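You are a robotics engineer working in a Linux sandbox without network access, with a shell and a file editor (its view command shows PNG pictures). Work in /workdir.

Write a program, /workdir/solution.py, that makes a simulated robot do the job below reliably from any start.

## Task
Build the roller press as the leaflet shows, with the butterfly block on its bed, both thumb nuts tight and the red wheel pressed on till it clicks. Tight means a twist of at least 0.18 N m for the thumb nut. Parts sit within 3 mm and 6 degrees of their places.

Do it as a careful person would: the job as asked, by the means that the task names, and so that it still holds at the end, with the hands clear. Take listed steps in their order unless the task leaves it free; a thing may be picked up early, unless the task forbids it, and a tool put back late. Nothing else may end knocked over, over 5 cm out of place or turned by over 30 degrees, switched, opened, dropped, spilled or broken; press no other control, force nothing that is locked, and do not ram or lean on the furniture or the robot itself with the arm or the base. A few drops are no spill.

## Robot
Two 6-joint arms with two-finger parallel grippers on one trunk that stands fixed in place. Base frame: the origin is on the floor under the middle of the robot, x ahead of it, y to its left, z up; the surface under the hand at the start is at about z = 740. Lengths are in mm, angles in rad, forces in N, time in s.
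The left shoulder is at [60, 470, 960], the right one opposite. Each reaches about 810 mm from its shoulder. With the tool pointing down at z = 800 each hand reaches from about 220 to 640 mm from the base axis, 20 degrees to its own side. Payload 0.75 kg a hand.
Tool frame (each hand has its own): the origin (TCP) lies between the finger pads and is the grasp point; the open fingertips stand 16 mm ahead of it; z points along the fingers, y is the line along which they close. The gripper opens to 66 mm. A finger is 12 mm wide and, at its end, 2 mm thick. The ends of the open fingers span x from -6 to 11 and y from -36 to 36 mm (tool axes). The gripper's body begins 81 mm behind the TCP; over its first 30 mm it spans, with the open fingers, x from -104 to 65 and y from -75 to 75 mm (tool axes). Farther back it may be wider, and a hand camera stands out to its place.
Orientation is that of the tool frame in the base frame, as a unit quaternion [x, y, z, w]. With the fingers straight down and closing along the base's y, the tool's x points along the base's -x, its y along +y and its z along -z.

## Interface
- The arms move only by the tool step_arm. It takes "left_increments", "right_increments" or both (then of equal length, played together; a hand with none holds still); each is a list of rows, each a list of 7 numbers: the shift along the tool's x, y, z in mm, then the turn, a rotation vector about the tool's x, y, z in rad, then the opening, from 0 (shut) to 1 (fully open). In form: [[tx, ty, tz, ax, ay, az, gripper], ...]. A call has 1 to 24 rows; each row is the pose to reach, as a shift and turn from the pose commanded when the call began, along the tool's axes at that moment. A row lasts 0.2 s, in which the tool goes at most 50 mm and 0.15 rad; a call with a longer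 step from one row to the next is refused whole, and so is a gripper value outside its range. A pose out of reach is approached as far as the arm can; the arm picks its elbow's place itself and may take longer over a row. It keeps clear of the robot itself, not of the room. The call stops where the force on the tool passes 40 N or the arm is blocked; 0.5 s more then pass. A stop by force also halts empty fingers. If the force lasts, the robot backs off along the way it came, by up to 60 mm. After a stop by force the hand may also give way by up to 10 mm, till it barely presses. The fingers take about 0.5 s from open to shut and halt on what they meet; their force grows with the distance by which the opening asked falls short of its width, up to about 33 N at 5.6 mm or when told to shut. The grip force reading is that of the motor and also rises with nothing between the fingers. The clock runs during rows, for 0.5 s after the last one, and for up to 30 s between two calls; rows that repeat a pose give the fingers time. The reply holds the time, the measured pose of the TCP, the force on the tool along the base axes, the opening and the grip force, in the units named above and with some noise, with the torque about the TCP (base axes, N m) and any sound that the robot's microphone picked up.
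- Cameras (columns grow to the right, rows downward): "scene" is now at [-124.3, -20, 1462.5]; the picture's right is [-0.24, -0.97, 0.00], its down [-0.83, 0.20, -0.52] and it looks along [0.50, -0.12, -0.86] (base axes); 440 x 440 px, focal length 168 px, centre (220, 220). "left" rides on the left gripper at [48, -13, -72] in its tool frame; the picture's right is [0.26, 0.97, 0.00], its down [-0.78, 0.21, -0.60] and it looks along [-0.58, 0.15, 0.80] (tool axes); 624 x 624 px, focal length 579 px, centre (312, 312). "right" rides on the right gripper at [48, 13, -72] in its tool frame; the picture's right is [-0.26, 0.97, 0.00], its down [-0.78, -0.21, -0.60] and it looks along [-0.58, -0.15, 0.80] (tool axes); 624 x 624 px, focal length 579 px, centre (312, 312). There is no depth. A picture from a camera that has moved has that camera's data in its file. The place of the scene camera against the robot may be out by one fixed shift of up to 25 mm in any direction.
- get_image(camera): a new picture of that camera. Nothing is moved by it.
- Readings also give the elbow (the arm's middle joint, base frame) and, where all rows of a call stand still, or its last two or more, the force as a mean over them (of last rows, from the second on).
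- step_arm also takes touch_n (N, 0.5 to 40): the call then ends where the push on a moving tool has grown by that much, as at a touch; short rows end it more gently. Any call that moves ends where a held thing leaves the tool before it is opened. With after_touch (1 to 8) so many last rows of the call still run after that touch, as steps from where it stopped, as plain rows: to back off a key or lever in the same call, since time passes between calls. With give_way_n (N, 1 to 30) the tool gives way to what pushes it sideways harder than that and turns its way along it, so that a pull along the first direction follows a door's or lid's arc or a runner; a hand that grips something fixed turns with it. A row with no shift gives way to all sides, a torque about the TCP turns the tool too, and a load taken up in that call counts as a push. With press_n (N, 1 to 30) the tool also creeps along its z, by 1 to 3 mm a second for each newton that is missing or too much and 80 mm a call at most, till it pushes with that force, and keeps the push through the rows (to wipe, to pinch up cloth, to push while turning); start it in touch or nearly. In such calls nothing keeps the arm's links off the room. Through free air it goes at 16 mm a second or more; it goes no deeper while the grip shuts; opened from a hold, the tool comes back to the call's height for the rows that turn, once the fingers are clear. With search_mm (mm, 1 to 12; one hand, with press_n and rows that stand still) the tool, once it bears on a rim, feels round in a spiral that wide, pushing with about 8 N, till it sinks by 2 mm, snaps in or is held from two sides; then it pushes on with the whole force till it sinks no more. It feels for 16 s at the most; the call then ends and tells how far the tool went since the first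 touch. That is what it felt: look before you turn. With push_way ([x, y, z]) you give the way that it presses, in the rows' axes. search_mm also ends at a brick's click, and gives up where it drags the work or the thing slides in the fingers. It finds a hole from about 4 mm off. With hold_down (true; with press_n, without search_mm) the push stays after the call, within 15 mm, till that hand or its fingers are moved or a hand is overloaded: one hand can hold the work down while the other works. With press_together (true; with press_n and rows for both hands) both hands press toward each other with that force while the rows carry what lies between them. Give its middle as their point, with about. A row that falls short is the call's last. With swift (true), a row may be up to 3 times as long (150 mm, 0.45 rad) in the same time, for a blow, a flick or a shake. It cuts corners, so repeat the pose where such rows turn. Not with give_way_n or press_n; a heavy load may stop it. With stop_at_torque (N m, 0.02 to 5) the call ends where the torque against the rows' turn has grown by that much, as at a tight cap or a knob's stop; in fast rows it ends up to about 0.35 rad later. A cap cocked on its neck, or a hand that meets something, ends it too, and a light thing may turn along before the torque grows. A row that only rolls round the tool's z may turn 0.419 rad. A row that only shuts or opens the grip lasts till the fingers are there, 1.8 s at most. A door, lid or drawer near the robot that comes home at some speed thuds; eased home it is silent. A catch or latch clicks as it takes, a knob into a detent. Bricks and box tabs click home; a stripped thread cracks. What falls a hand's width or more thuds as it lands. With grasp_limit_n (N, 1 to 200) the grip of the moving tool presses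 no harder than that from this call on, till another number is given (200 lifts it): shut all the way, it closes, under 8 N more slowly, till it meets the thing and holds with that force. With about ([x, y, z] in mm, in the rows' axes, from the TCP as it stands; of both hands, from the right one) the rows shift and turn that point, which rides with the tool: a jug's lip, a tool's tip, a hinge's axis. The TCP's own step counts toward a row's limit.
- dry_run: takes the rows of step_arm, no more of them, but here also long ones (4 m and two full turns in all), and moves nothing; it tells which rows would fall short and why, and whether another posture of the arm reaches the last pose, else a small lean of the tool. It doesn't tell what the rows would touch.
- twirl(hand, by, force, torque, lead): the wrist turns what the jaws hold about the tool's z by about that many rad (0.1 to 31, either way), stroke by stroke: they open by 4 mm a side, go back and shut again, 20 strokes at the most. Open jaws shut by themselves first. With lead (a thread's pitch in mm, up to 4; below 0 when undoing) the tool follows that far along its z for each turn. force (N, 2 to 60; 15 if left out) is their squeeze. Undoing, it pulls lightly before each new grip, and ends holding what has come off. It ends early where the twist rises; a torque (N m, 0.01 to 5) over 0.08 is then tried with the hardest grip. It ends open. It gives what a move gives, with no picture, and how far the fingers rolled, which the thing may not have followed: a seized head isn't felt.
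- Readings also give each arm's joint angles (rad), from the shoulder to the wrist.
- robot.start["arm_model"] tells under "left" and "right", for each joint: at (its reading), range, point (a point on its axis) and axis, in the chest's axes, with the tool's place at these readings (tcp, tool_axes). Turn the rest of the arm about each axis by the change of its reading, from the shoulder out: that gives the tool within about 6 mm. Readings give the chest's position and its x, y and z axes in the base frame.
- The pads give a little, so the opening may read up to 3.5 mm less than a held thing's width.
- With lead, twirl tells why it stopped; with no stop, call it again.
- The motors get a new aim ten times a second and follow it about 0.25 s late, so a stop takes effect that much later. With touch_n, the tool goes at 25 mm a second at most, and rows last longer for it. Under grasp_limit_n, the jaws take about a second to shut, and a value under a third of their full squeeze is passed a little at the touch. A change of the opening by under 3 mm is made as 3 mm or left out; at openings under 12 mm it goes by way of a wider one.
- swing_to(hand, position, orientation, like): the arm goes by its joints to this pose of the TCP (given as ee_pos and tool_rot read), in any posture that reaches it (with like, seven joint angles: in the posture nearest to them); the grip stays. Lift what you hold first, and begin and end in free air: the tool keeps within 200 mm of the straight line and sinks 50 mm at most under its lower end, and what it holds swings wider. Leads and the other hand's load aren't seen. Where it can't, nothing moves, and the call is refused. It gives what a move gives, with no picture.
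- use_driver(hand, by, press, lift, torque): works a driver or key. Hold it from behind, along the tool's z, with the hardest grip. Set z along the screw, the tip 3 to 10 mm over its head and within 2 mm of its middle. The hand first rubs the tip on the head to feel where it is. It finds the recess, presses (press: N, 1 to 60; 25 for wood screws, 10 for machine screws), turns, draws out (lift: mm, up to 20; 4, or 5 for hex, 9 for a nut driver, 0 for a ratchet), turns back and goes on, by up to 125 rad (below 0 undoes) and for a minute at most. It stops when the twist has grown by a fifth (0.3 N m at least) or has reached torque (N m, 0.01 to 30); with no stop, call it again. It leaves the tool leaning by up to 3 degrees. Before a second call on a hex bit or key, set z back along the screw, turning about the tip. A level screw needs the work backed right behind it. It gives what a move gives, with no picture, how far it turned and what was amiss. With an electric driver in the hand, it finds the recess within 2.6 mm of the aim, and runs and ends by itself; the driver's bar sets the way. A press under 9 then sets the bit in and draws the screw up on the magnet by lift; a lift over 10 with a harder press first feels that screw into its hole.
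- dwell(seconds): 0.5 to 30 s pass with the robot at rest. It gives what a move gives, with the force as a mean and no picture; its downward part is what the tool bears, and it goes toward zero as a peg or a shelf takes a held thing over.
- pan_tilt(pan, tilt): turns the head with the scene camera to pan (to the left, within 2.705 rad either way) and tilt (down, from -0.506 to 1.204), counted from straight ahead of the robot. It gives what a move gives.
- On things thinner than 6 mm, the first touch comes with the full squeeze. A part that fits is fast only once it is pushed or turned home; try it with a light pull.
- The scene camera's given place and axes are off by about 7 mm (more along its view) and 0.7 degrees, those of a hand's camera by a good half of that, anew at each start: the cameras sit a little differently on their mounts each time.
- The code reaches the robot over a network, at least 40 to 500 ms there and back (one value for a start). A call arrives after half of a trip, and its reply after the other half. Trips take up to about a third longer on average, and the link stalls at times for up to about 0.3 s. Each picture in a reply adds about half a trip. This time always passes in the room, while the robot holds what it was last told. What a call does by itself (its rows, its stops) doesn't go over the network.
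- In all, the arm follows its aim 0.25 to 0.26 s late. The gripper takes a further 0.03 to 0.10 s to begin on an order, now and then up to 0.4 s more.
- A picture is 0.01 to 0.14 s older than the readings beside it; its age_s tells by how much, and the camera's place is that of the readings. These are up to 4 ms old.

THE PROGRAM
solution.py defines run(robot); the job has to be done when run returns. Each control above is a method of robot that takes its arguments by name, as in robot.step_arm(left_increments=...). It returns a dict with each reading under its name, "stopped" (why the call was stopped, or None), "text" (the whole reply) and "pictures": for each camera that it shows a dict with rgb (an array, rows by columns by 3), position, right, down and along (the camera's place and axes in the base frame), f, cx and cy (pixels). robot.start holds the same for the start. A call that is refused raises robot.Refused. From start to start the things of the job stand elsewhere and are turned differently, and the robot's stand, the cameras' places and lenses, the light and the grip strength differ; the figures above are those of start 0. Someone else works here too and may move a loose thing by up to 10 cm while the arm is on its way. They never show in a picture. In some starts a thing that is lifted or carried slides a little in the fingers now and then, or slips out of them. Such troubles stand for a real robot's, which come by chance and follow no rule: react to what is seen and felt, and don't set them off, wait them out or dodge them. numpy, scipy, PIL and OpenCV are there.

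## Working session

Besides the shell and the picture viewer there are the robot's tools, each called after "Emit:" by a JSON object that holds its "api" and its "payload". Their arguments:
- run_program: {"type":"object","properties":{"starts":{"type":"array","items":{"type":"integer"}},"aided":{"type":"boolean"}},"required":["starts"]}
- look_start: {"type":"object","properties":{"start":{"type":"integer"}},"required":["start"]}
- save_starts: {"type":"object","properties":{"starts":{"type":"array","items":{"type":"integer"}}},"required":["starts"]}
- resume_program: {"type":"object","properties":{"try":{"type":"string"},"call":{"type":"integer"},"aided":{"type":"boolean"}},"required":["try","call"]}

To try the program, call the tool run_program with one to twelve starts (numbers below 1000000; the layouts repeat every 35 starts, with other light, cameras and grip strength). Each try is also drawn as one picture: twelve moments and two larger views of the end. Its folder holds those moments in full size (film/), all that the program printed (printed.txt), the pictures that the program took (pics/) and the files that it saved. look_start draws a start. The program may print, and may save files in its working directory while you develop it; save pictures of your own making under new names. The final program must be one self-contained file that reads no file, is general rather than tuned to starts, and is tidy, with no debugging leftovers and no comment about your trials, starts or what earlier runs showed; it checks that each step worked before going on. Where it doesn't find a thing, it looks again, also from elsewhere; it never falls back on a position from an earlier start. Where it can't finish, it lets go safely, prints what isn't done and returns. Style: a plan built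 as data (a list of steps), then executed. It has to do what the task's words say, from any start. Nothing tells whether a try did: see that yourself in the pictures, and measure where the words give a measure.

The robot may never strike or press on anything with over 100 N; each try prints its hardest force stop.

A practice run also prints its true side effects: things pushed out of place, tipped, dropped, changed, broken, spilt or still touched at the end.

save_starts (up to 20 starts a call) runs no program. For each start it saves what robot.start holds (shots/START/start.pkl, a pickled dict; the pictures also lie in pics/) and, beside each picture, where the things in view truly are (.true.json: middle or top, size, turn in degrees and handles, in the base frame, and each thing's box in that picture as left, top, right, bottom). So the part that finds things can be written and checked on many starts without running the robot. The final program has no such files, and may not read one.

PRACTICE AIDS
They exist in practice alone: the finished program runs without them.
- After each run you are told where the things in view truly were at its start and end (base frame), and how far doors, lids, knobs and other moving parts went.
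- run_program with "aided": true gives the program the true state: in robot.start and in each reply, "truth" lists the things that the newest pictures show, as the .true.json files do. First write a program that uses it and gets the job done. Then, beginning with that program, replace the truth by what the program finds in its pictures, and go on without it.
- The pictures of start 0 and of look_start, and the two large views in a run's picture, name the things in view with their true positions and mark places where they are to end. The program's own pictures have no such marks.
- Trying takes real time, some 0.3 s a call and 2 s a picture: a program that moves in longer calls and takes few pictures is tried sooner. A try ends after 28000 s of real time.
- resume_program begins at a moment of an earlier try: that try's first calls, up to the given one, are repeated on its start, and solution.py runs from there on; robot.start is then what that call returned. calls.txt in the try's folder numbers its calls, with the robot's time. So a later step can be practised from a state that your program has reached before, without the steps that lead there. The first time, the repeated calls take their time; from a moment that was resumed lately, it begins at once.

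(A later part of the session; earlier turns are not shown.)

```bash
cd /workdir/dev && cat geo.py belief.py arm.py body.py
```

```text
import functools
import itertools
import re

import cv2
import numpy as np
from scipy.ndimage import uniform_filter
from scipy.spatial import ConvexHull
from scipy.spatial.transform import Rotation


def rot(axis, degrees):
    return Rotation.from_euler(axis, degrees, degrees=True).as_matrix()


def pose(p=(0, 0, 0), R=np.eye(3)):
    T = np.eye(4)
    T[:3, :3], T[:3, 3] = R, p
    return T


def inv(T):
    return np.linalg.inv(T)


def apply(T, points):
    return np.asarray(points, float) @ T[:3, :3].T + T[:3, 3]


def twist(v):
    return pose(v[:3], Rotation.from_rotvec(v[3:]).as_matrix())


def untwist(T):
    return np.r_[T[:3, 3], Rotation.from_matrix(T[:3, :3]).as_rotvec()]


def adjoint(T):
    """Carries a small twist from the frame T into the frame that T is given in."""
    A = np.zeros((6, 6))
    A[:3, :3] = A[3:, 3:] = T[:3, :3]
    A[:3, 3:] = np.cross(T[:3, 3], T[:3, :3].T).T
    return A


def hinge(axis, angle, at=(0, 0, 0)):
    """Poses turned about a coordinate axis; the angle may be an array."""
    T = np.zeros(np.shape(angle) + (4, 4)) + pose(at)
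    i, j = (axis + 1) % 3, (axis + 2) % 3
    T[..., i, i] = T[..., j, j] = np.cos(angle)
    T[..., j, i] = np.sin(angle)
    T[..., i, j] = -np.sin(angle)
    return T


def shifted(T, by):
    return pose(by) @ T


def between(A, B, share):
    step = untwist(inv(A) @ B)
    return A @ twist(step * share)


def unit(v):
    return np.asarray(v, float) / np.linalg.norm(v, axis=-1, keepdims=True)


def box(x0, x1, y0, y1, z0, z1):
    return np.array([(x, y, z) for x in (x0, x1) for y in (y0, y1) for z in (z0, z1)], float)


def prism(outline, axis, lo, hi):
    return np.vstack([np.insert(np.array(outline, float), axis, v, axis=1) for v in (lo, hi)])


def circle(r, a=0, b=0, n=24):
    t = np.arange(n) * 2 * np.pi / n
    return np.c_[a + r * np.cos(t), b + r * np.sin(t)]


def rounded(a, b, r):
    t = np.radians(np.arange(0, 91, 15))
    corner = np.c_[a - r + r * np.cos(t), b - r + r * np.sin(t)]
    return np.vstack([corner * s for s in ((1, 1), (-1, 1), (-1, -1), (1, -1))])


def mirrored(pieces, axis):
    flip = np.where(np.arange(3) == axis, -1, 1)
    return list(pieces) + [p * flip for p in pieces]


def yaw_of(T):
    return np.degrees(np.arctan2(T[1, 0], T[0, 0]))
from geo import *


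class Belief:
    """The joint covariance of everything that the pictures help to measure (a Kalman filter)."""

    def __init__(self):
        self.cov = np.zeros((0, 0))
        self.unknowns = []

    def add(self, value, sigma):
        unknown = Unknown(value, slice(len(self.cov), len(self.cov) + len(sigma)))
        self.cov = np.pad(self.cov, (0, len(sigma)))
        self.unknowns.append(unknown)
        self.loosen(unknown, sigma)
        return unknown

    def loosen(self, unknown, sigma, keep=1.0):
        """Adds doubt; of the doubt so far, and its ties to the rest, the share keep remains."""
        self.cov[unknown.at] *= keep
        self.cov[:, unknown.at] *= keep
        sigma = np.asarray(sigma, float)
        self.cov[unknown.at, unknown.at] += np.diag(sigma ** 2) if sigma.ndim == 1 else sigma

    def rebase(self, unknown, J):
        """The unknown's error becomes J times the errors so far."""
        self.cov[unknown.at] = J @ self.cov
        self.cov[:, unknown.at] = self.cov @ J.T

    def measure(self, J, pull, information, floor, only=None):
        """Takes in a fit of J's quantities, never trusted beyond floor, for all unknowns or only one."""
        PJ = self.cov @ J.T
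        gain = PJ @ inv(np.eye(len(J)) + information @ (J @ PJ + floor))
        free = np.zeros(len(self.cov), bool)
        free[slice(None) if only is None else only.at] = True
        self.cov -= gain @ information @ PJ.T * (free | free[:, None])
        self.cov = (self.cov + self.cov.T) / 2
        step = gain @ pull * free
        for unknown in self.unknowns:
            unknown.correct(step[unknown.at])

    def impose(self, J, error, sigma):
        """Takes in that J's quantities are off by error, give or take sigma."""
        self.measure(J, error / sigma ** 2, np.diag(sigma ** -2), 0)


class Unknown:
    """A pose or a list of numbers, with its rows in the covariance."""

    def __init__(self, value, at):
        self.value, self.at = value, at

    def correct(self, step):
        self.value = self.value @ twist(step) if self.value.ndim == 2 else self.value + step


def spread(mm, degrees):
    return np.r_[np.broadcast_to(mm, 3), np.radians(np.broadcast_to(degrees, 3))]
from belief import *

LINKS = ((2, (0, 0, 0)), (1, (0, 0, 0)), (1, (59.54, 0, 300)), (2, (0, 0, 300)), (1, (0, 0, 0)), (2, (0, 0, 199.8)))
LOWEST = np.array([-2.95, -1.75, 0.1, -2.95, 0.2, -2.95])
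HIGHEST = np.array([2.95, 1.2, 3.0, 2.95, 2.15, 2.95])
STIFFNESS = np.array([68, 240, 210, 70, 35, 8])
NIMBLE = np.array([0.15, 0, 0.05, 1, 1, 0])
OPEN = 66.0
DOWN = np.diag([-1.0, 1.0, -1.0])
PAD = pose((4.2, 0, 10))


def chain(q):
    """The frames of the six joints, seen from the shoulder; the last is the tool's."""
    frames = [np.eye(4)]
    for (axis, at), angle in zip(LINKS, np.moveaxis(q, -1, 0)):
        frames.append(frames[-1] @ hinge(axis, angle, at))
    return frames[1:]


def unchain(T):
    """The joints for tool poses seen from the shoulder; nan where they are out of reach."""
    (side, _, upper), lower, hand = LINKS[2][1], LINKS[3][1][2], LINKS[5][1][2]
    x, y, z = np.moveaxis(T[..., :3, 3] - hand * T[..., :3, 2], -1, 0)
    span, crank = np.hypot(side, upper), np.arctan2(side, upper)
    cosine = (x * x + y * y + z * z - span ** 2 - lower ** 2) / (2 * span * lower)
    bend = np.arccos(np.where(abs(cosine) < 0.995, cosine, np.nan))
    waist = np.arctan2(y, x)
    rise = np.arctan2(np.hypot(x, y), z) - np.arctan2(lower * np.sin(bend), span + lower * np.cos(bend))
    M = hinge(1, -rise - bend) @ hinge(2, -waist) @ T
    return np.stack([waist, rise - crank, bend + crank, np.arctan2(M[..., 1, 2], M[..., 0, 2]),
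                     np.arccos(np.clip(M[..., 2, 2], -1, 1)), np.arctan2(M[..., 2, 1], -M[..., 2, 0])], axis=-1)


def weight_torque(q):
    """About how hard the arm's weight turns each joint, in N m."""
    f = np.stack(chain(q), axis=-3)
    at, axes = f[..., :3, 3], f[..., np.arange(6), :3, [axis for axis, _ in LINKS]]
    axes = np.moveaxis(axes, 0, -2)
    elbow, wrist, hand = at[..., 2:3, :], at[..., 3:4, :], at[..., 5:, :] - 120 * f[..., 5:, :3, 2]
    joint = np.arange(6)[:, None]
    lever = 0.8 * (elbow / 2 - at) * (joint < 2) + 0.8 * ((elbow + wrist) / 2 - at) * (joint < 3) + 0.9 * (hand - at)
    return 0.00981 * (lever[..., 0] * axes[..., 1] - lever[..., 1] * axes[..., 0])


def frame_of(picture):
    axes = np.c_[picture["right"], picture["down"], picture["along"]]
    return pose(picture["position"], Rotation.from_matrix(axes).as_matrix())


class Arm:
    """One arm: its readings, what the pictures have taught about it, and its motors' aim."""

    def __init__(self, name, belief, start):
        self.name, self.belief = name, belief
        self.signs = np.where(np.array([1, 0, 0, 1, 0, 1]) & (name == "left"), -1, 1)
        self.shoulder = pose(np.round(np.add(start["chest position"], start["arm_model"][name]["point"][1])))
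        self.mount = belief.add(self.shoulder, spread(2, 0.3))
        self.offsets = belief.add(np.zeros(6), np.radians([1.6] * 6))
        self.sag = belief.add(np.zeros(6), [0, 0.001, 0.002, 0.004, 0.004, 0])
        self.slack = belief.add(np.eye(4), self.SLACK)
        self.q = None
        self.read(start)
        lens = inv(self.shoulder @ chain(self.q)[-1]) @ frame_of(start["pictures"][name])
        self.lens = belief.add(lens, spread(4, 0.45))
        self.aim, self.way = self.q.copy(), np.zeros(6)
        self.opening, self.adrift = OPEN, True

    SLACK = spread(0.35, 0.08)

    def read(self, reply):
        """Joint angles from all that a reply tells: the places are finer than the angles."""
        q = np.delete(reply[self.name + "_joint angles"], 2) * self.signs
        f = [self.shoulder @ frame for frame in chain(q)]
        J = self._screws(f)
        rows = [np.eye(6) / 0.0006]
        errors = [np.zeros(6)]
        for key, link, moving in (("_ee_pos", 5, 6), ("_elbow", 2, 2)):
            rows.append((adjoint(pose(-f[link][:3, 3])) @ J)[:3] * (np.arange(6) < moving) / 0.12)
            errors.append((reply[self.name + key] - f[link][:3, 3]) / 0.12)
        q = q + np.linalg.lstsq(np.vstack(rows), np.hstack(errors), rcond=None)[0]
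        if self.q is not None:
            keep = np.exp(-0.05 - np.linalg.norm(q - self.q) / 0.6)
            self.belief.loosen(self.slack, self.SLACK * np.sqrt(1 - keep ** 2), keep)
            self.slack.value = twist(untwist(self.slack.value) * keep)
        self.q = q
        self.width = reply[self.name + "_gripper_width"]
        self.force = np.array(reply[self.name + "_ft_force"])
        self.twist = reply[self.name + "_torque"] @ f[5][:3, 2]

    @staticmethod
    def _screws(frames):
        return np.array([adjoint(frame)[:, 3 + axis] for frame, (axis, _) in zip(frames, LINKS)]).T

    def frames(self, q):
        """Where the joints truly are at these readings."""
        true = q + self.offsets.value + self.sag.value * weight_torque(q)
        return [self.mount.value @ frame for frame in chain(true)]

    def tool(self, q=None):
        return self.frames(self.q if q is None else q)[-1] @ self.slack.value

    def camera(self, q=None):
        return self.tool(q) @ self.lens.value

    def joints(self, T, rough=False):
        """The readings at which the tool truly has these poses; nan where it cannot."""
        q = unchain(inv(self.mount.value) @ T @ inv(self.slack.value)) - self.offsets.value
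        if not rough:
            q = q - self.sag.value * weight_torque(q - self.sag.value * weight_torque(q))
        return np.where(((q > LOWEST) & (q < HIGHEST)).all(-1, keepdims=True), q, np.nan)

    def pose(self):
        return self.tool()

    def doubt(self, q=None):
        """How the tool moves with each unknown."""
        q = self.q if q is None else q
        J = np.zeros((6, len(self.belief.cov)))
        J[:, self.mount.at] = adjoint(self.mount.value)
        J[:, self.offsets.at] = self._screws(self.frames(q))
        J[:, self.sag.at] = J[:, self.offsets.at] * weight_torque(q)
        J[:, self.slack.at] = adjoint(self.tool(q))
        return J

    def camera_doubt(self, q):
        J = self.doubt(q)
        J[:, self.lens.at] = adjoint(self.camera(q))
        return J

    def lead(self, q, way):
        """How far the aim must lie beyond the readings for each joint to creep this way."""
        load = weight_torque(q)
        friction = np.array([2.6, 2.4 + 1.48 * abs(load[1]), 6.3, 1.7, 2.8, 2.5])
        return (way * friction - load * (0, 2.63, 2.13, 12.7, 6.1, 0)) / 1000

    def lag(self):
        """How far the joints are held back by something else than their friction."""
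        slack = self.aim - self.q
        return slack - slack.clip(*np.sort([self.lead(self.q, way * np.ones(6)) for way in (-1, 1)], axis=0))

    def aims(self, path, load=0):
        """The aims that bring the readings along a path of joint angles, despite friction and a load."""
        last, aim, way, aims = self.q, self.aim, self.way, []
        for q in path:
            moves = abs(q - last) > 0.0002
            way = np.where(moves, np.sign(q - last), way)
            aim = np.where(moves, q + self.lead(q, way) + load, aim)
            last = np.where(moves, q, last)
            aims.append(aim)
        return aims, way

    def levers(self, q, point):
        """How a point of the tool moves with each joint."""
        return (adjoint(pose(-apply(self.tool(q), point))) @ self._screws(self.frames(q)))[:3]

    def pressing(self, q, force, rub=1):
        """The aim with which the pads, held back at these readings, press with a force, on top of a share of the friction."""
        give = force @ self.levers(q, PAD[:3, 3]) / 1000 / STIFFNESS
        return q + give + self.lead(q, rub * np.clip(give / 0.004, -1, 1))

    def at_ease(self):
        """The aim that pulls the joints neither way, so that they do not creep."""
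        return self.q + self.lead(self.q, 0)

    def swerve(self, q, point, by, way):
        """The turns of the light joints that shift a point of the tool across a way."""
        across = np.eye(3) - np.outer(way, way)
        return NIMBLE * np.linalg.lstsq(across @ self.levers(q, point) * NIMBLE, across @ by, rcond=1e-6)[0]

    def arrive(self, aims, report):
        """Notes the aim after some rows. If one of them fell short, the aim is left that far before it."""
        self.aim = aims[-1]
        short = re.search(self.name + r" hand out of reach.*?\(row (\d+).*?by ([\d.]+) mm and ([\d.]+) rad", report)
        if short:
            row, mm, rad = map(float, short.groups())
            goal = min(aims[int(row) - 1], aims[-1], key=lambda aim: abs(aim - self.q).sum())
            left = untwist(inv(chain(goal)[-1]) @ chain(self.at_ease())[-1])
            share = (mm + 290 * rad) / (np.linalg.norm(left[:3]) + 290 * np.linalg.norm(left[3:]) + 1e-9)
            self.aim, self.adrift = goal + (self.at_ease() - goal) * min(share, 1), True

    def rows(self, aims, opening):
        start = inv(chain(self.aim)[-1])
        return [[*map(float, untwist(start @ chain(aim)[-1])), opening / OPEN] for aim in aims]


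class Head:
    """The scene camera, which is left as it stands."""

    name, q = "scene", None

    def __init__(self, belief, start):
        self.belief = belief
        self.lens = belief.add(frame_of(start["pictures"]["scene"]), spread(15, 0.8))

    def camera(self, q=None):
        return self.lens.value

    def camera_doubt(self, q):
        J = np.zeros((6, len(self.belief.cov)))
        J[:, self.lens.at] = adjoint(self.lens.value)
        return J


def paced(path, speed):
    """Cuts a path of joint angles into rows that set off and arrive softly; speed is in mm a row."""
    path = np.array(path)
    fine = np.vstack([np.linspace(a, b, 12, endpoint=False) for a, b in zip(path, path[1:])] + [path[-1:]])
    T = chain(fine)[-1]
    shift = np.linalg.norm(np.diff(T[:, :3, 3], axis=0), axis=1)
    turn = Rotation.from_matrix(T[:-1, :3, :3].transpose(0, 2, 1) @ T[1:, :3, :3]).magnitude()
    run = np.r_[0, np.cumsum(np.maximum(shift, turn * 290) + 1e-9)]
    steps, room = [], run[-1]
    while room > 0:
        steps.append(min(speed, 1.5 + 0.9 * (run[-1] - room), 8 + room / 2))
        room -= steps[-1]
    at = np.cumsum(steps[::-1]) * run[-1] / sum(steps)
    return np.array([np.interp(at, run, column) for column in fine.T]).T
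from arm import *


class Trouble(Exception):
    """Something did not go as planned; the step may be tried again."""


class Body:
    """Moves the arms and keeps their readings up to date."""

    def __init__(self, robot):
        self.robot, self.belief = robot, Belief()
        self.arms = [Arm(name, self.belief, robot.start) for name in ("left", "right")]
        self.left, self.right = self.arms
        self.reply, self.clicks = robot.start, 0

    def other(self, arm):
        return self.right if arm is self.left else self.left

    def note(self, reply):
        self.reply = reply
        self.clicks += "click" in reply["text"] or "snap" in reply["text"]
        for arm in self.arms:
            arm.read(reply)
        return reply

    def send(self, aims):
        """Sends rows of aims for one arm or both."""
        for first in range(0, max(map(len, aims.values())), 24):
            batch = {arm: rows[first:first + 24] for arm, rows in aims.items()}
            rows = {arm.name + "_increments": arm.rows(batch[arm], arm.opening) for arm in batch}
            reply = self.note(self.robot.step_arm(**rows))
            if reply["stopped"]:
                for arm in self.arms:
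                    arm.aim, arm.adrift = arm.q, True
                raise Trouble(reply["stopped"])
            for arm in batch:
                arm.arrive(batch[arm], reply["text"])
            if "out of reach" in reply["text"]:
                raise Trouble("the arm fell short of its pose")

    def regain(self, arm):
        """Sets the aim anew, to where the arm is, after the robot has changed it by itself. For free air only."""
        aim = arm.at_ease()
        T = arm.shoulder @ chain(aim)[-1]
        self.note(self.robot.swing_to(hand=arm.name, position=T[:3, 3].tolist(),
                                      orientation=Rotation.from_matrix(T[:3, :3]).as_quat().tolist(),
                                      like=np.insert(aim * arm.signs, 2, 0).tolist()))
        arm.aim, arm.way, arm.adrift = aim, np.zeros(6), False

    def follow(self, arm, path, speed=30.0, load=0):
        """Moves along a path of joint angles."""
        if np.isnan(path).any():
            raise Trouble("a pose is out of reach")
        aims, arm.way = arm.aims(paced([arm.q, *path], speed), load)
        self.send({arm: aims})

    def line(self, arm, T, speed=12.0):
        """Moves the tool straight to a pose."""
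        self.follow(arm, arm.joints(np.array([between(arm.tool(), T, k / 6) for k in range(1, 7)])), speed)

    def retreat(self, arm, by):
        """Shifts the tool, and leans it toward the shoulder as far as the arm's reach calls for."""
        T = arm.tool()
        axis = unit(np.cross((0, 0, 1), (arm.shoulder - T)[:3, 3])) @ T[:3, :3]
        goals = np.array([shifted(T @ twist(np.r_[0, 0, 0, axis * lean]), by) for lean in (0, 0.1, 0.2, 0.35)])
        self.line(arm, goals[np.isnan(arm.joints(goals)[:, 0]).argmin()], 7)

    def advance(self, arm, point, target, way):
        """Takes a point of the tool to a target ahead. If the hand points that way, the light joints alone steer."""
        T = arm.tool()
        by, steers = target - apply(T, point), T[:3, 2] @ way > 0.67
        q = arm.joints(shifted(T, way * (by @ way) if steers else by))
        if steers and not np.isnan(q).any():
            q += arm.swerve(q, point, target - apply(arm.tool(q), point), way)
        self.follow(arm, [q], 4.0)

    def strive(self, aims, haste=1):
        """Shifts the aims of one arm or both, in step."""
        count = -(-max(len(paced([arm.aim, aim], 12)) for arm, aim in aims.items()) // haste)
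        self.send({arm: np.linspace(arm.aim, aim, count + 1)[1:] for arm, aim in aims.items()})

    def relax(self, *arms):
        self.strive({arm: arm.at_ease() for arm in arms})

    def roll(self, arm, angle):
        """Turns a hand about its own axis, by at most half a turn, till its last joint aims at an angle."""
        count = int(abs(angle - arm.aim[5]) / 0.35) + 1
        self.send({arm: np.linspace(arm.aim, [*arm.aim[:5], angle], count + 1)[1:]})

    def orbit(self, arm, angle, point, axis):
        """Turns a hand about an axis through a point of the tool, till its last joint aims at an angle."""
        count = int(abs(angle - arm.aim[5]) / 0.141) + 1
        turns = np.linspace(0, angle - arm.aim[5], count + 1)[1:, None] * np.eye(6)[5]
        drifts = apply(arm.tool(), point) - [apply(arm.tool(arm.q + turn), point) for turn in turns]
        self.send({arm: [arm.aim + turn + arm.swerve(arm.q + turn, point, drift, axis) for turn, drift in zip(turns, drifts)]})

    def grip(self, arm, opening):
        arm.opening = opening
        self.send({arm: [arm.aim]})
```

```bash
cd /workdir/dev && cat shape.py parts.py; cat /tmp/f1.txt /tmp/f2.txt
```

```text
from geo import *


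class Solid:
    """A union of convex pieces."""

    def __init__(self, pieces, step=12.0):
        self.pieces, self.corners = pieces, np.vstack(pieces)
        self.hulls = [ConvexHull(piece) for piece in pieces]
        planes = [np.unique(hull.equations.round(6), axis=0) for hull in self.hulls]
        self.first = np.cumsum([0] + [len(p) for p in planes[:-1]])
        self.planes = np.vstack(planes)
        self.low, self.high = self.corners.min(0), self.corners.max(0)
        self.middle = (self.low + self.high) / 2
        self.radius = np.linalg.norm(self.corners - self.middle, axis=1).max()
        edges = []
        for piece, hull in zip(pieces, self.hulls):
            for i, around in enumerate(hull.neighbors):
                for k, j in enumerate(around):
                    n1, n2 = hull.equations[[i, j], :3]
                    if j > i and n1 @ n2 < 0.9999:
                        edges.append((*piece[np.delete(hull.simplices[i], k)], n1, n2))
        self.edges = self._sample(edges, step)
        probes = np.vstack([self.corners, self.edges[:, 0]])
        self.probes = probes[np.unique((probes / step).round(), axis=0, return_index=True)[1]]

    @staticmethod
    def _sample(edges, step):
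        """Points along the edges, each with the edge's direction and the normals of its two faces."""
        rows = []
        for a, b, n1, n2 in edges:
            length = np.linalg.norm(b - a)
            count = int(length / step + 0.7)
            rows += [(a + (b - a) * (k + 0.5) / count, (b - a) / length, n1, n2) for k in range(count)]
        return np.array(rows)

    def nearest(self, points, limit):
        """How near the nearest of the points comes, or limit if that is less."""
        points = points[((points > self.low - limit) & (points < self.high + limit)).all(1)]
        return min(self.distance(points).min(), limit) if len(points) else limit

    def distance(self, points):
        """How far points lie outside (a lower bound); below zero inside."""
        d = points @ self.planes[:, :3].T + self.planes[:, 3]
        return np.maximum.reduceat(d, self.first, axis=1).min(1)

    def hides(self, eye, points, grow=-0.03):
        """Which of the sight lines from the eye to the points pass through the solid."""
        start = self.planes[:, :3] @ eye + self.planes[:, 3] - grow
        rate = (points - eye) @ self.planes[:, :3].T
        t = -start / np.where(abs(rate) < 1e-9, 1e-9, rate)
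        enter = np.maximum.reduceat(np.where(rate < 0, t, -np.inf), self.first, axis=1)
        leave = np.minimum.reduceat(np.where(rate >= 0, t, np.inf), self.first, axis=1)
        return (np.maximum(enter, 0) < np.minimum(leave, 1)).any(1)

    def skin(self, count):
        """Points strewn evenly over the surface, with their normals and the numbers of their pieces."""
        rng = np.random.default_rng(0)
        faces = np.vstack([piece[hull.simplices] for piece, hull in zip(self.pieces, self.hulls)])
        normals = np.vstack([hull.equations[:, :3] for hull in self.hulls])
        owner = np.concatenate([[i] * len(hull.simplices) for i, hull in enumerate(self.hulls)])
        area = np.linalg.norm(np.cross(faces[:, 1] - faces[:, 0], faces[:, 2] - faces[:, 0]), axis=1)
        k = np.searchsorted(np.cumsum(area), (np.arange(count) + 0.5) / count * area.sum())
        k = rng.permutation(k)
        points = (faces[k] * rng.dirichlet((1, 1, 1), count)[:, :, None]).sum(1)
        outer = self.distance(points + 0.1 * normals[k]) > 0.05
        return points[outer], normals[k][outer], owner[k][outer]


class Shape(Solid):
    """A solid with what a camera can see of it: points along its edges, and spots of its paints."""

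    def __init__(self, pieces, paints, marks=(), step=2.0, spin=None):
        super().__init__(pieces, step)
        self.spin = spin
        rows = self.edges
        turn = np.radians(np.arange(5, 360, 10))[:, None, None]
        ring = rows[:, 0] + 0.05 * (np.cos(turn) * rows[:, 2] + np.sin(turn) * np.cross(rows[:, 1], rows[:, 2]))
        filled = np.mean([self.distance(points) < 1e-4 for points in ring], axis=0)
        smooth = (rows[:, 2] * rows[:, 3]).sum(1) > 0.9
        rows = rows[np.where(smooth, filled < 0.52, (abs(filled - 0.5) > 0.07) & (filled < 0.93))]
        rows = rows[np.unique((rows[:, 0] / (0.3 * step)).round(), axis=0, return_index=True)[1]]
        solid = len(rows)
        for line, normal, _ in marks:
            flat = [(a, b, normal, -np.array(normal)) for a, b in zip(line, np.roll(line, 1, axis=0))]
            rows = np.vstack([rows, self._sample(flat, step)])
        self.drawn = np.arange(len(rows)) >= solid
        self.points, self.along, self.n1, self.n2 = rows.transpose(1, 0, 2)
        self.smooth = (self.n1 * self.n2).sum(1) > 0.9
        self.spots, self.facing, owner = self.skin(600)
        self.paint = np.array(paints, dtype=object)[np.minimum(owner, len(paints) - 1)]
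        for line, normal, paint in marks:
            across = np.flatnonzero(np.array(normal) == 0)
            outline = line[:, across].astype(np.float32)
            inside = [cv2.pointPolygonTest(outline, tuple(spot[across]), False) > 0 for spot in self.spots]
            self.paint[inside & (self.facing @ normal > 0.9)] = paint
        self._views = {}

    def edges_from(self, eye):
        """The edge points that show from the eye, and for each whether it lies on the outline."""
        f1, f2 = ((eye - self.points) * self.n1).sum(1), ((eye - self.points) * self.n2).sum(1)
        k = np.flatnonzero(np.where(self.smooth, f1 * f2 < 0, (f1 > 0) | ((f2 > 0) & ~self.drawn)))
        k = k[~self.hides(eye, self.points[k])]
        return k, f1[k] * f2[k] < 0

    def spots_from(self, eye):
        slant = (unit(eye - self.spots) * self.facing).sum(1)
        k = np.flatnonzero((slant > np.linspace(0.1, 0.9, len(slant))) & (self.paint != ""))
        return k[~self.hides(eye, self.spots[k])]

    def glance(self, eye):
        """A few edge points and spots that show from about there; kept for the next time."""
        key = tuple(np.round(unit(eye - self.middle) * 7))
        if key not in self._views:
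            edges, outline = self.edges_from(eye)
            order = np.argsort(np.random.default_rng(0).random(len(edges)) * np.where(outline, 0.4, 1))
            self._views[key] = np.resize(edges[order], 80), np.resize(self.spots_from(eye), 30)
        return self._views[key]
from shape import *
from belief import *

UP = (0, 0, 1)
UPRIGHT = np.eye(3)
ON_SIDES = (UPRIGHT, rot("y", 90), rot("x", 90), rot("x", 180))
TILTS = [rot("zxz", (-a, 20, a)) for a in range(0, 360, 60)]
RODS = ((68, 16), (-68, -16))


def flat(outline, axis, at):
    return np.insert(np.array(outline, float), axis, at, axis=1)


def base_shape():
    outline = rounded(85, 70, 8)
    end = prism(np.vstack([outline[outline[:, 0] > 0], [(54.5, 70), (54.5, -70)]]), 2, 0, 20)
    plate = (mirrored([end] + mirrored([box(20.5, 54.5, 28.5, 70, 0, 20)], 1), 0)
             + mirrored([box(-20.5, 20.5, 56.5, 70, 0, 20), box(-20.5, 20.5, 28.5, 43.5, 0, 20)], 1)
             + [box(-39.5, 39.5, -28.5, 28.5, 0, 20), box(-54.5, 54.5, -70, 70, 0, 8)])
    rods = [np.vstack([prism(circle(4, x, y, 16), 2, 20, 125), flat(circle(3, x, y, 16), 2, 128)]) for x, y in RODS]
    label = flat([(-76, -62.7), (-32, -62.7), (-32, -46.3), (-76, -46.3)], 2, 20)
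    return Shape(plate + rods, ["green"] * len(plate) + [""], [(label, UP, "warm")], step=3)


def cheek_shape():
    prong = prism([(8.1, 26), (28, 26), (28, 100), (10.1, 100), (8.1, 98)], 0, -7, 7)
    return Shape(mirrored([prong], 1) + [box(-7, 7, -28, 28, 0, 26)], ["green"])


def rest_shape():
    head = prism([(-20, 33), (20, 33), (34, 48), (34, 55), (-34, 55), (-34, 48)], 1, -6, 6)
    ear = prism([(29, 55), (34, 55), (34, 61), (30.6, 61), (29, 59.4)], 1, -6, 6)
    return Shape([box(-20, 20, -6, 6, 0, 33), head] + mirrored([ear], 0), ["white"])


def slider_shape(height, paint, notch_below):
    """A bearing or a pressure block: a notched body between two flanges."""
    (y0, z0), (y1, z1), y2 = (2.1, height - 10.6), (4.6, height - 7), 6.4
    halves = ([(0, 0), (7.7, 0), (7.7, z0), (0, z0)], [(y0, z0), (7.7, z0), (7.7, z1), (y1, z1)],
              [(y1, z1), (7.7, z1), (7.7, height), (y2, height)])
    pieces = [prism(half, 0, -10.5, 10.5) for half in halves] + mirrored([box(7.8, 10.5, 7.7, 13, 0, height)], 0)
    pieces = [piece * (1, 1, -1) + (0, 0, height) if notch_below else piece for piece in mirrored(pieces, 1)]
    return Shape(pieces, [paint], step=1.5)


def roller_shape(reach, paint):
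    return Shape([prism(circle(15, n=32), 0, -33.2, 33.2), prism(circle(4, n=16), 0, -59.7, reach)], [paint, "steel"], spin=0)


def bed_shape():
    frame = [box(-26, 26, -79.4, -75.4, 8.2, 12), box(-26, 26, -37.4, -33.4, 8.2, 12)] + mirrored([box(22, 26, -75.4, -37.4, 8.2, 12)], 0)
    return Shape([box(-28, 28, -85, 85, 0, 8.2)] + frame, ["dark"], step=2.5)


def block_shape():
    wing = np.array([(1.6, 8.3), (5, 11.4), (10, 13.7), (14, 13.9), (16.5, 12.7), (17.8, 10.6), (16.9, 6.2), (13.3, 1.9),
                     (8.3, -1.1), (11.6, -6.8), (12, -9.6), (10.7, -11.7), (7.6, -12.2), (4, -10.4), (2, -8.6)])
    butterfly = flat(np.vstack([wing, wing[::-1] * (-1, 1)]), 2, 13.5)
    return Shape([box(-20.8, 20.8, -17.8, 17.8, 0, 11.6)], ["warm"], [(butterfly, UP, "teal")])


def bridge_shape():
    holes = [(flat(circle(4.7, x, y, 12), 2, 10), UP, "") for x, y in RODS]
    return Shape([prism(rounded(82, 25, 6), 2, 0, 10)], ["green"], holes, step=2.5)


def nut_shape():
    rings = ((12.25, 0), (12.85, 1.4), (12.85, 12.5), (12.45, 13.9), (11.55, 15))
    return Shape([np.vstack([flat(circle(radius), 2, z) for radius, z in rings])], ["gold"], step=1.5, spin=2)


def wheel_shape():
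    disc = np.vstack([prism(circle(radius, n=32), 0, -x, x) for radius, x in ((24.6, 7), (24.3, 8.2), (23.6, 9))])
    return Shape([disc], ["red"], [(flat(circle(4.4, n=12), 0, -9), (-1, 0, 0), "")], spin=0)


def finger_pieces():
    """One finger; y counts from half the opening."""
    tip = flat([(-0.7, 0), (9.2, 0), (9.2, 2), (-0.7, 2)], 2, 15.1)
    waist = flat([(-17, 4.4), (18, 4.4), (18, 21.5), (-17, 21.5)], 2, -29)
    return [np.vstack([tip, waist]), np.vstack([waist, box(-29, 31, 6.5, 29, -62, -52)]), box(-21, 21, 8, 30, -81, -62)]


def palm_pieces(*sides):
    housing = prism([(-28, -152), (-28, -125), (-62, -122), (-95, -101), (-115, -122), (-75, -155)], 1, -23, 23)
    return [box(-24, 26, -75, 75, -107, -81), box(-28, 24, -20, 20, -200, -107), housing,
            *(box(26, 68, 0, 28 * side, -95, -66) for side in sides)]


class Kind:
    """A sort of thing: its shape, the patch of paint it is spotted by, how it may lie and be pinched."""

    def __init__(self, name, count, shape, patch, pinches=(), lies=(UPRIGHT,), same_turned=True, rocks=False, askew=180):
        self.name, self.count, self.shape, self.pinches, self.lies, self.rocks = name, count, shape, pinches, lies, rocks
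        self.paint, self.girth, self.patch = patch[0], patch[1], np.array(patch[2:] or shape.middle, float)
        self.same_turned, self.fixed, self.notched = same_turned, askew < 180, lies is ON_SIDES
        self.twins = [pose(R=rot("z", yaw)) for yaw in (0, 180)[:1 + same_turned]]
        if shape.spin is not None:
            self.twins = [twin @ pose(R=rot("xyz"[shape.spin], a)) for twin in self.twins for a in range(0, 360, 15)]
        self.stances = self.stand([*lies, *TILTS * rocks], askew)
        self.height = apply(self.stances[0], self.patch)[2]

    def stand(self, lies, askew=180):
        """The poses on a top of a thing that lies in these ways, turned by up to askew degrees."""
        turns = [rot("z", yaw) @ lie for lie in lies for yaw in range(-askew, askew + 1, 10)]
        turns = {self.looks(R): R for R in turns}.values()
        return [pose((0, 0, self.rise(pose(R=R)) - (R @ self.shape.middle)[2]), R) for R in turns]

    def tumbles(self):
        """The poses in which a fall may leave a thing, flat or propped up."""
        faces = ON_SIDES if self.notched else [*ON_SIDES[:3], rot("y", -90), rot("x", -90)]
        return self.stand([tilt @ face for tilt in (UPRIGHT, *TILTS) for face in faces])

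    def looks(self, R):
        """A key that is the same for turns that cannot be told apart."""
        axes = slice(None) if self.shape.spin is None else self.shape.spin
        return min(tuple((R @ twin[:3, :3])[:, axes].round(1).flat) for twin in self.twins)

    def rise(self, T):
        """About how high the middle stands over the table, turned as in T."""
        return 4 - ((self.shape.corners - self.shape.middle) @ T[2, :3]).min()


def pinches(across, width, *points, cost=0.0):
    """Ways to pinch across an axis, with the fingers' ends 5 mm beyond each point."""
    return [(across, width, point, cost) for point in points]


def slider_pinches(height, other):
    return (pinches(0, 21, (0, 0, height)) + pinches(0, 21, (0, 5, height), (0, 0, other), cost=0.7)
            + pinches(1, 26, (9, 0, 14), cost=2))


BOARD = Kind("board", 2, Shape([box(-150, 150, -125, 125, 0, 6)], ["grey"], step=5), ("grey", 130), askew=20)
LEAFLET = Kind("leaflet", 1, Shape([prism([(0, 0), (1, 0), (126, 269), (125, 269)], 1, -210, 210)], ["paper"], step=8),
               ("paper", 170), same_turned=False, askew=30)
BASE = Kind("base", 1, base_shape(), ("green", 80, 0, 0, 20), pinches(1, 13.5, (0, 63.2, 15.5), (0, -63.2, 15.5)),
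            same_turned=False)
CHEEK = Kind("cheek", 2, cheek_shape(), ("green", 35), pinches(1, 56, (0, 0, 84)) + pinches(0, 14, (0, 18, 84), cost=1.5),
             (UPRIGHT, rot("y", 90)))
BEARING = Kind("bearing", 2, slider_shape(20, "gold", False), ("gold", 16),
               slider_pinches(8, 14), ON_SIDES, rocks=True)
DRIVE = Kind("drive roller", 1, roller_shape(96, "steel"), ("steel", 25, 0, 0, 0), pinches(1, 30, (2, 0, -3)),
             same_turned=False)
REST = Kind("bed rest", 2, rest_shape(), ("white", 30), pinches(1, 12, (0, 0, 47)) + pinches(1, 12, (24, 0, 50), cost=0.7)
            + pinches(0, 40, (0, 4, 11), cost=3), (UPRIGHT, rot("x", 90)))
BED = Kind("bed", 1, bed_shape(), ("dark", 45), pinches(0, 56, (0, 0, 6.5)) + pinches(0, 56, (0, -35, 6.5), (0, 35, 6.5), cost=0.5)
           + pinches(0, 56, (0, -67, 6.5), (0, 70, 6.5), cost=3) + pinches(0, 56, (0, 0, 9), (0, -35, 9), cost=4), same_turned=False, rocks=True)
BLOCK = Kind("butterfly block", 1, block_shape(), ("teal", 14, 0, 0, 13), pinches(0, 42, (0, 0, 11)) + pinches(1, 36, (0, 0, 11)),
             same_turned=False, rocks=True)
ROLLER = Kind("top roller", 1, roller_shape(59.7, "blue"), ("blue", 25), pinches(1, 30, (0, 0, -3)))
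PRESSER = Kind("pressure block", 2, slider_shape(26, "black", True), ("black", 17),
               slider_pinches(20, 14), ON_SIDES, rocks=True)
BRIDGE = Kind("bridge", 1, bridge_shape(), ("green", 45), pinches(1, 50, (0, 0, 7)) + pinches(1, 50, (25, 0, 7), cost=1))
NUT = Kind("thumb nut", 2, nut_shape(), ("gold", 13), pinches(1, 25, (0, 0, 9.5)) + pinches(1, 25, (0, 0, 12), cost=1.5), same_turned=False, rocks=True)
WHEEL = Kind("wheel", 1, wheel_shape(), ("red", 24), pinches(1, 49, (0, 0, -3)), (UPRIGHT, rot("y", 90), rot("y", -90)),
             same_turned=False)
PARTS = (BASE, WHEEL, ROLLER, BLOCK, BRIDGE, CHEEK, NUT, BEARING, BED, REST, DRIVE, PRESSER)


class Step:
    """A step of the leaflet: a part, its place on the base, and how it gets there.

    The part comes in against the direction way, guided by the part of the earlier step host (else by the base)
    over the last travel mm. It has found the guide once it is in by bite mm, is lined up anew where the guide
    narrows, ledge mm before its place, and is let go short mm before it. In its place it has some play, in mm
    along the base's axes and in degrees. It bears on the parts of the earlier steps under, which are seen to again after it."""

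    def __init__(self, kind, at, travel, host=None, short=0.0, ledge=0.0, way=UP, bite=2.2, play=((0.5, 0.5, 0.3), 1),
                 ending="seat", under=()):
        self.kind, self.place, self.travel, self.short, self.way = kind, pose(at), travel, short, np.array(way, float)
        self.host, self.bite, self.ledge, self.play, self.ending, self.under = host, bite, ledge, spread(*play), ending, under
        self.thing, self.unfastened = None, ending != "seat"
        self.seen = self.misses = self.visits = 0

    @property
    def socketed(self):
        """Whether the part stands in a close socket of the base."""
        return self.kind in (CHEEK, REST)


def leaflet_steps():
    cheeks = [Step(CHEEK, (x, 0, 8), 12) for x in (47, -47)]
    drive = Step(DRIVE, (0, 0, 48), 64, ledge=21, play=((3, 0.4, 0.4), 0.3))
    bed = Step(BED, (0, 0, 63), 6, play=((0.8, 9, 0.3), 1))
    top = Step(ROLLER, (0, 0, 86), 26, play=((3, 0.4, 0.4), 0.3), under=[bed])
    return [
        *cheeks,
        *(Step(BEARING, (x, 0, 34), 74, cheek) for x, cheek in zip((47, -47), cheeks)),
        drive,
        *(Step(REST, (0, y, 8), 12, bite=2.8) for y in (50, -50)),
        bed,
        Step(BLOCK, (0, -56.4, 71), 4, bed, bite=1.5, under=[bed]),
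        top,
        *(Step(PRESSER, (x, 0, 80), 28, cheek, short=9, under=[top]) for x, cheek in zip((47, -47), cheeks)),
        Step(BRIDGE, (0, 0, 108), 20.5),
        *(Step(NUT, (*rod, 118), 10, bite=1.2, ending="screw") for rod in RODS),
        Step(WHEEL, (93, 0, 48), 15, drive, way=(1, 0, 0), bite=9, ending="press_on", under=[bed]),
    ]
```

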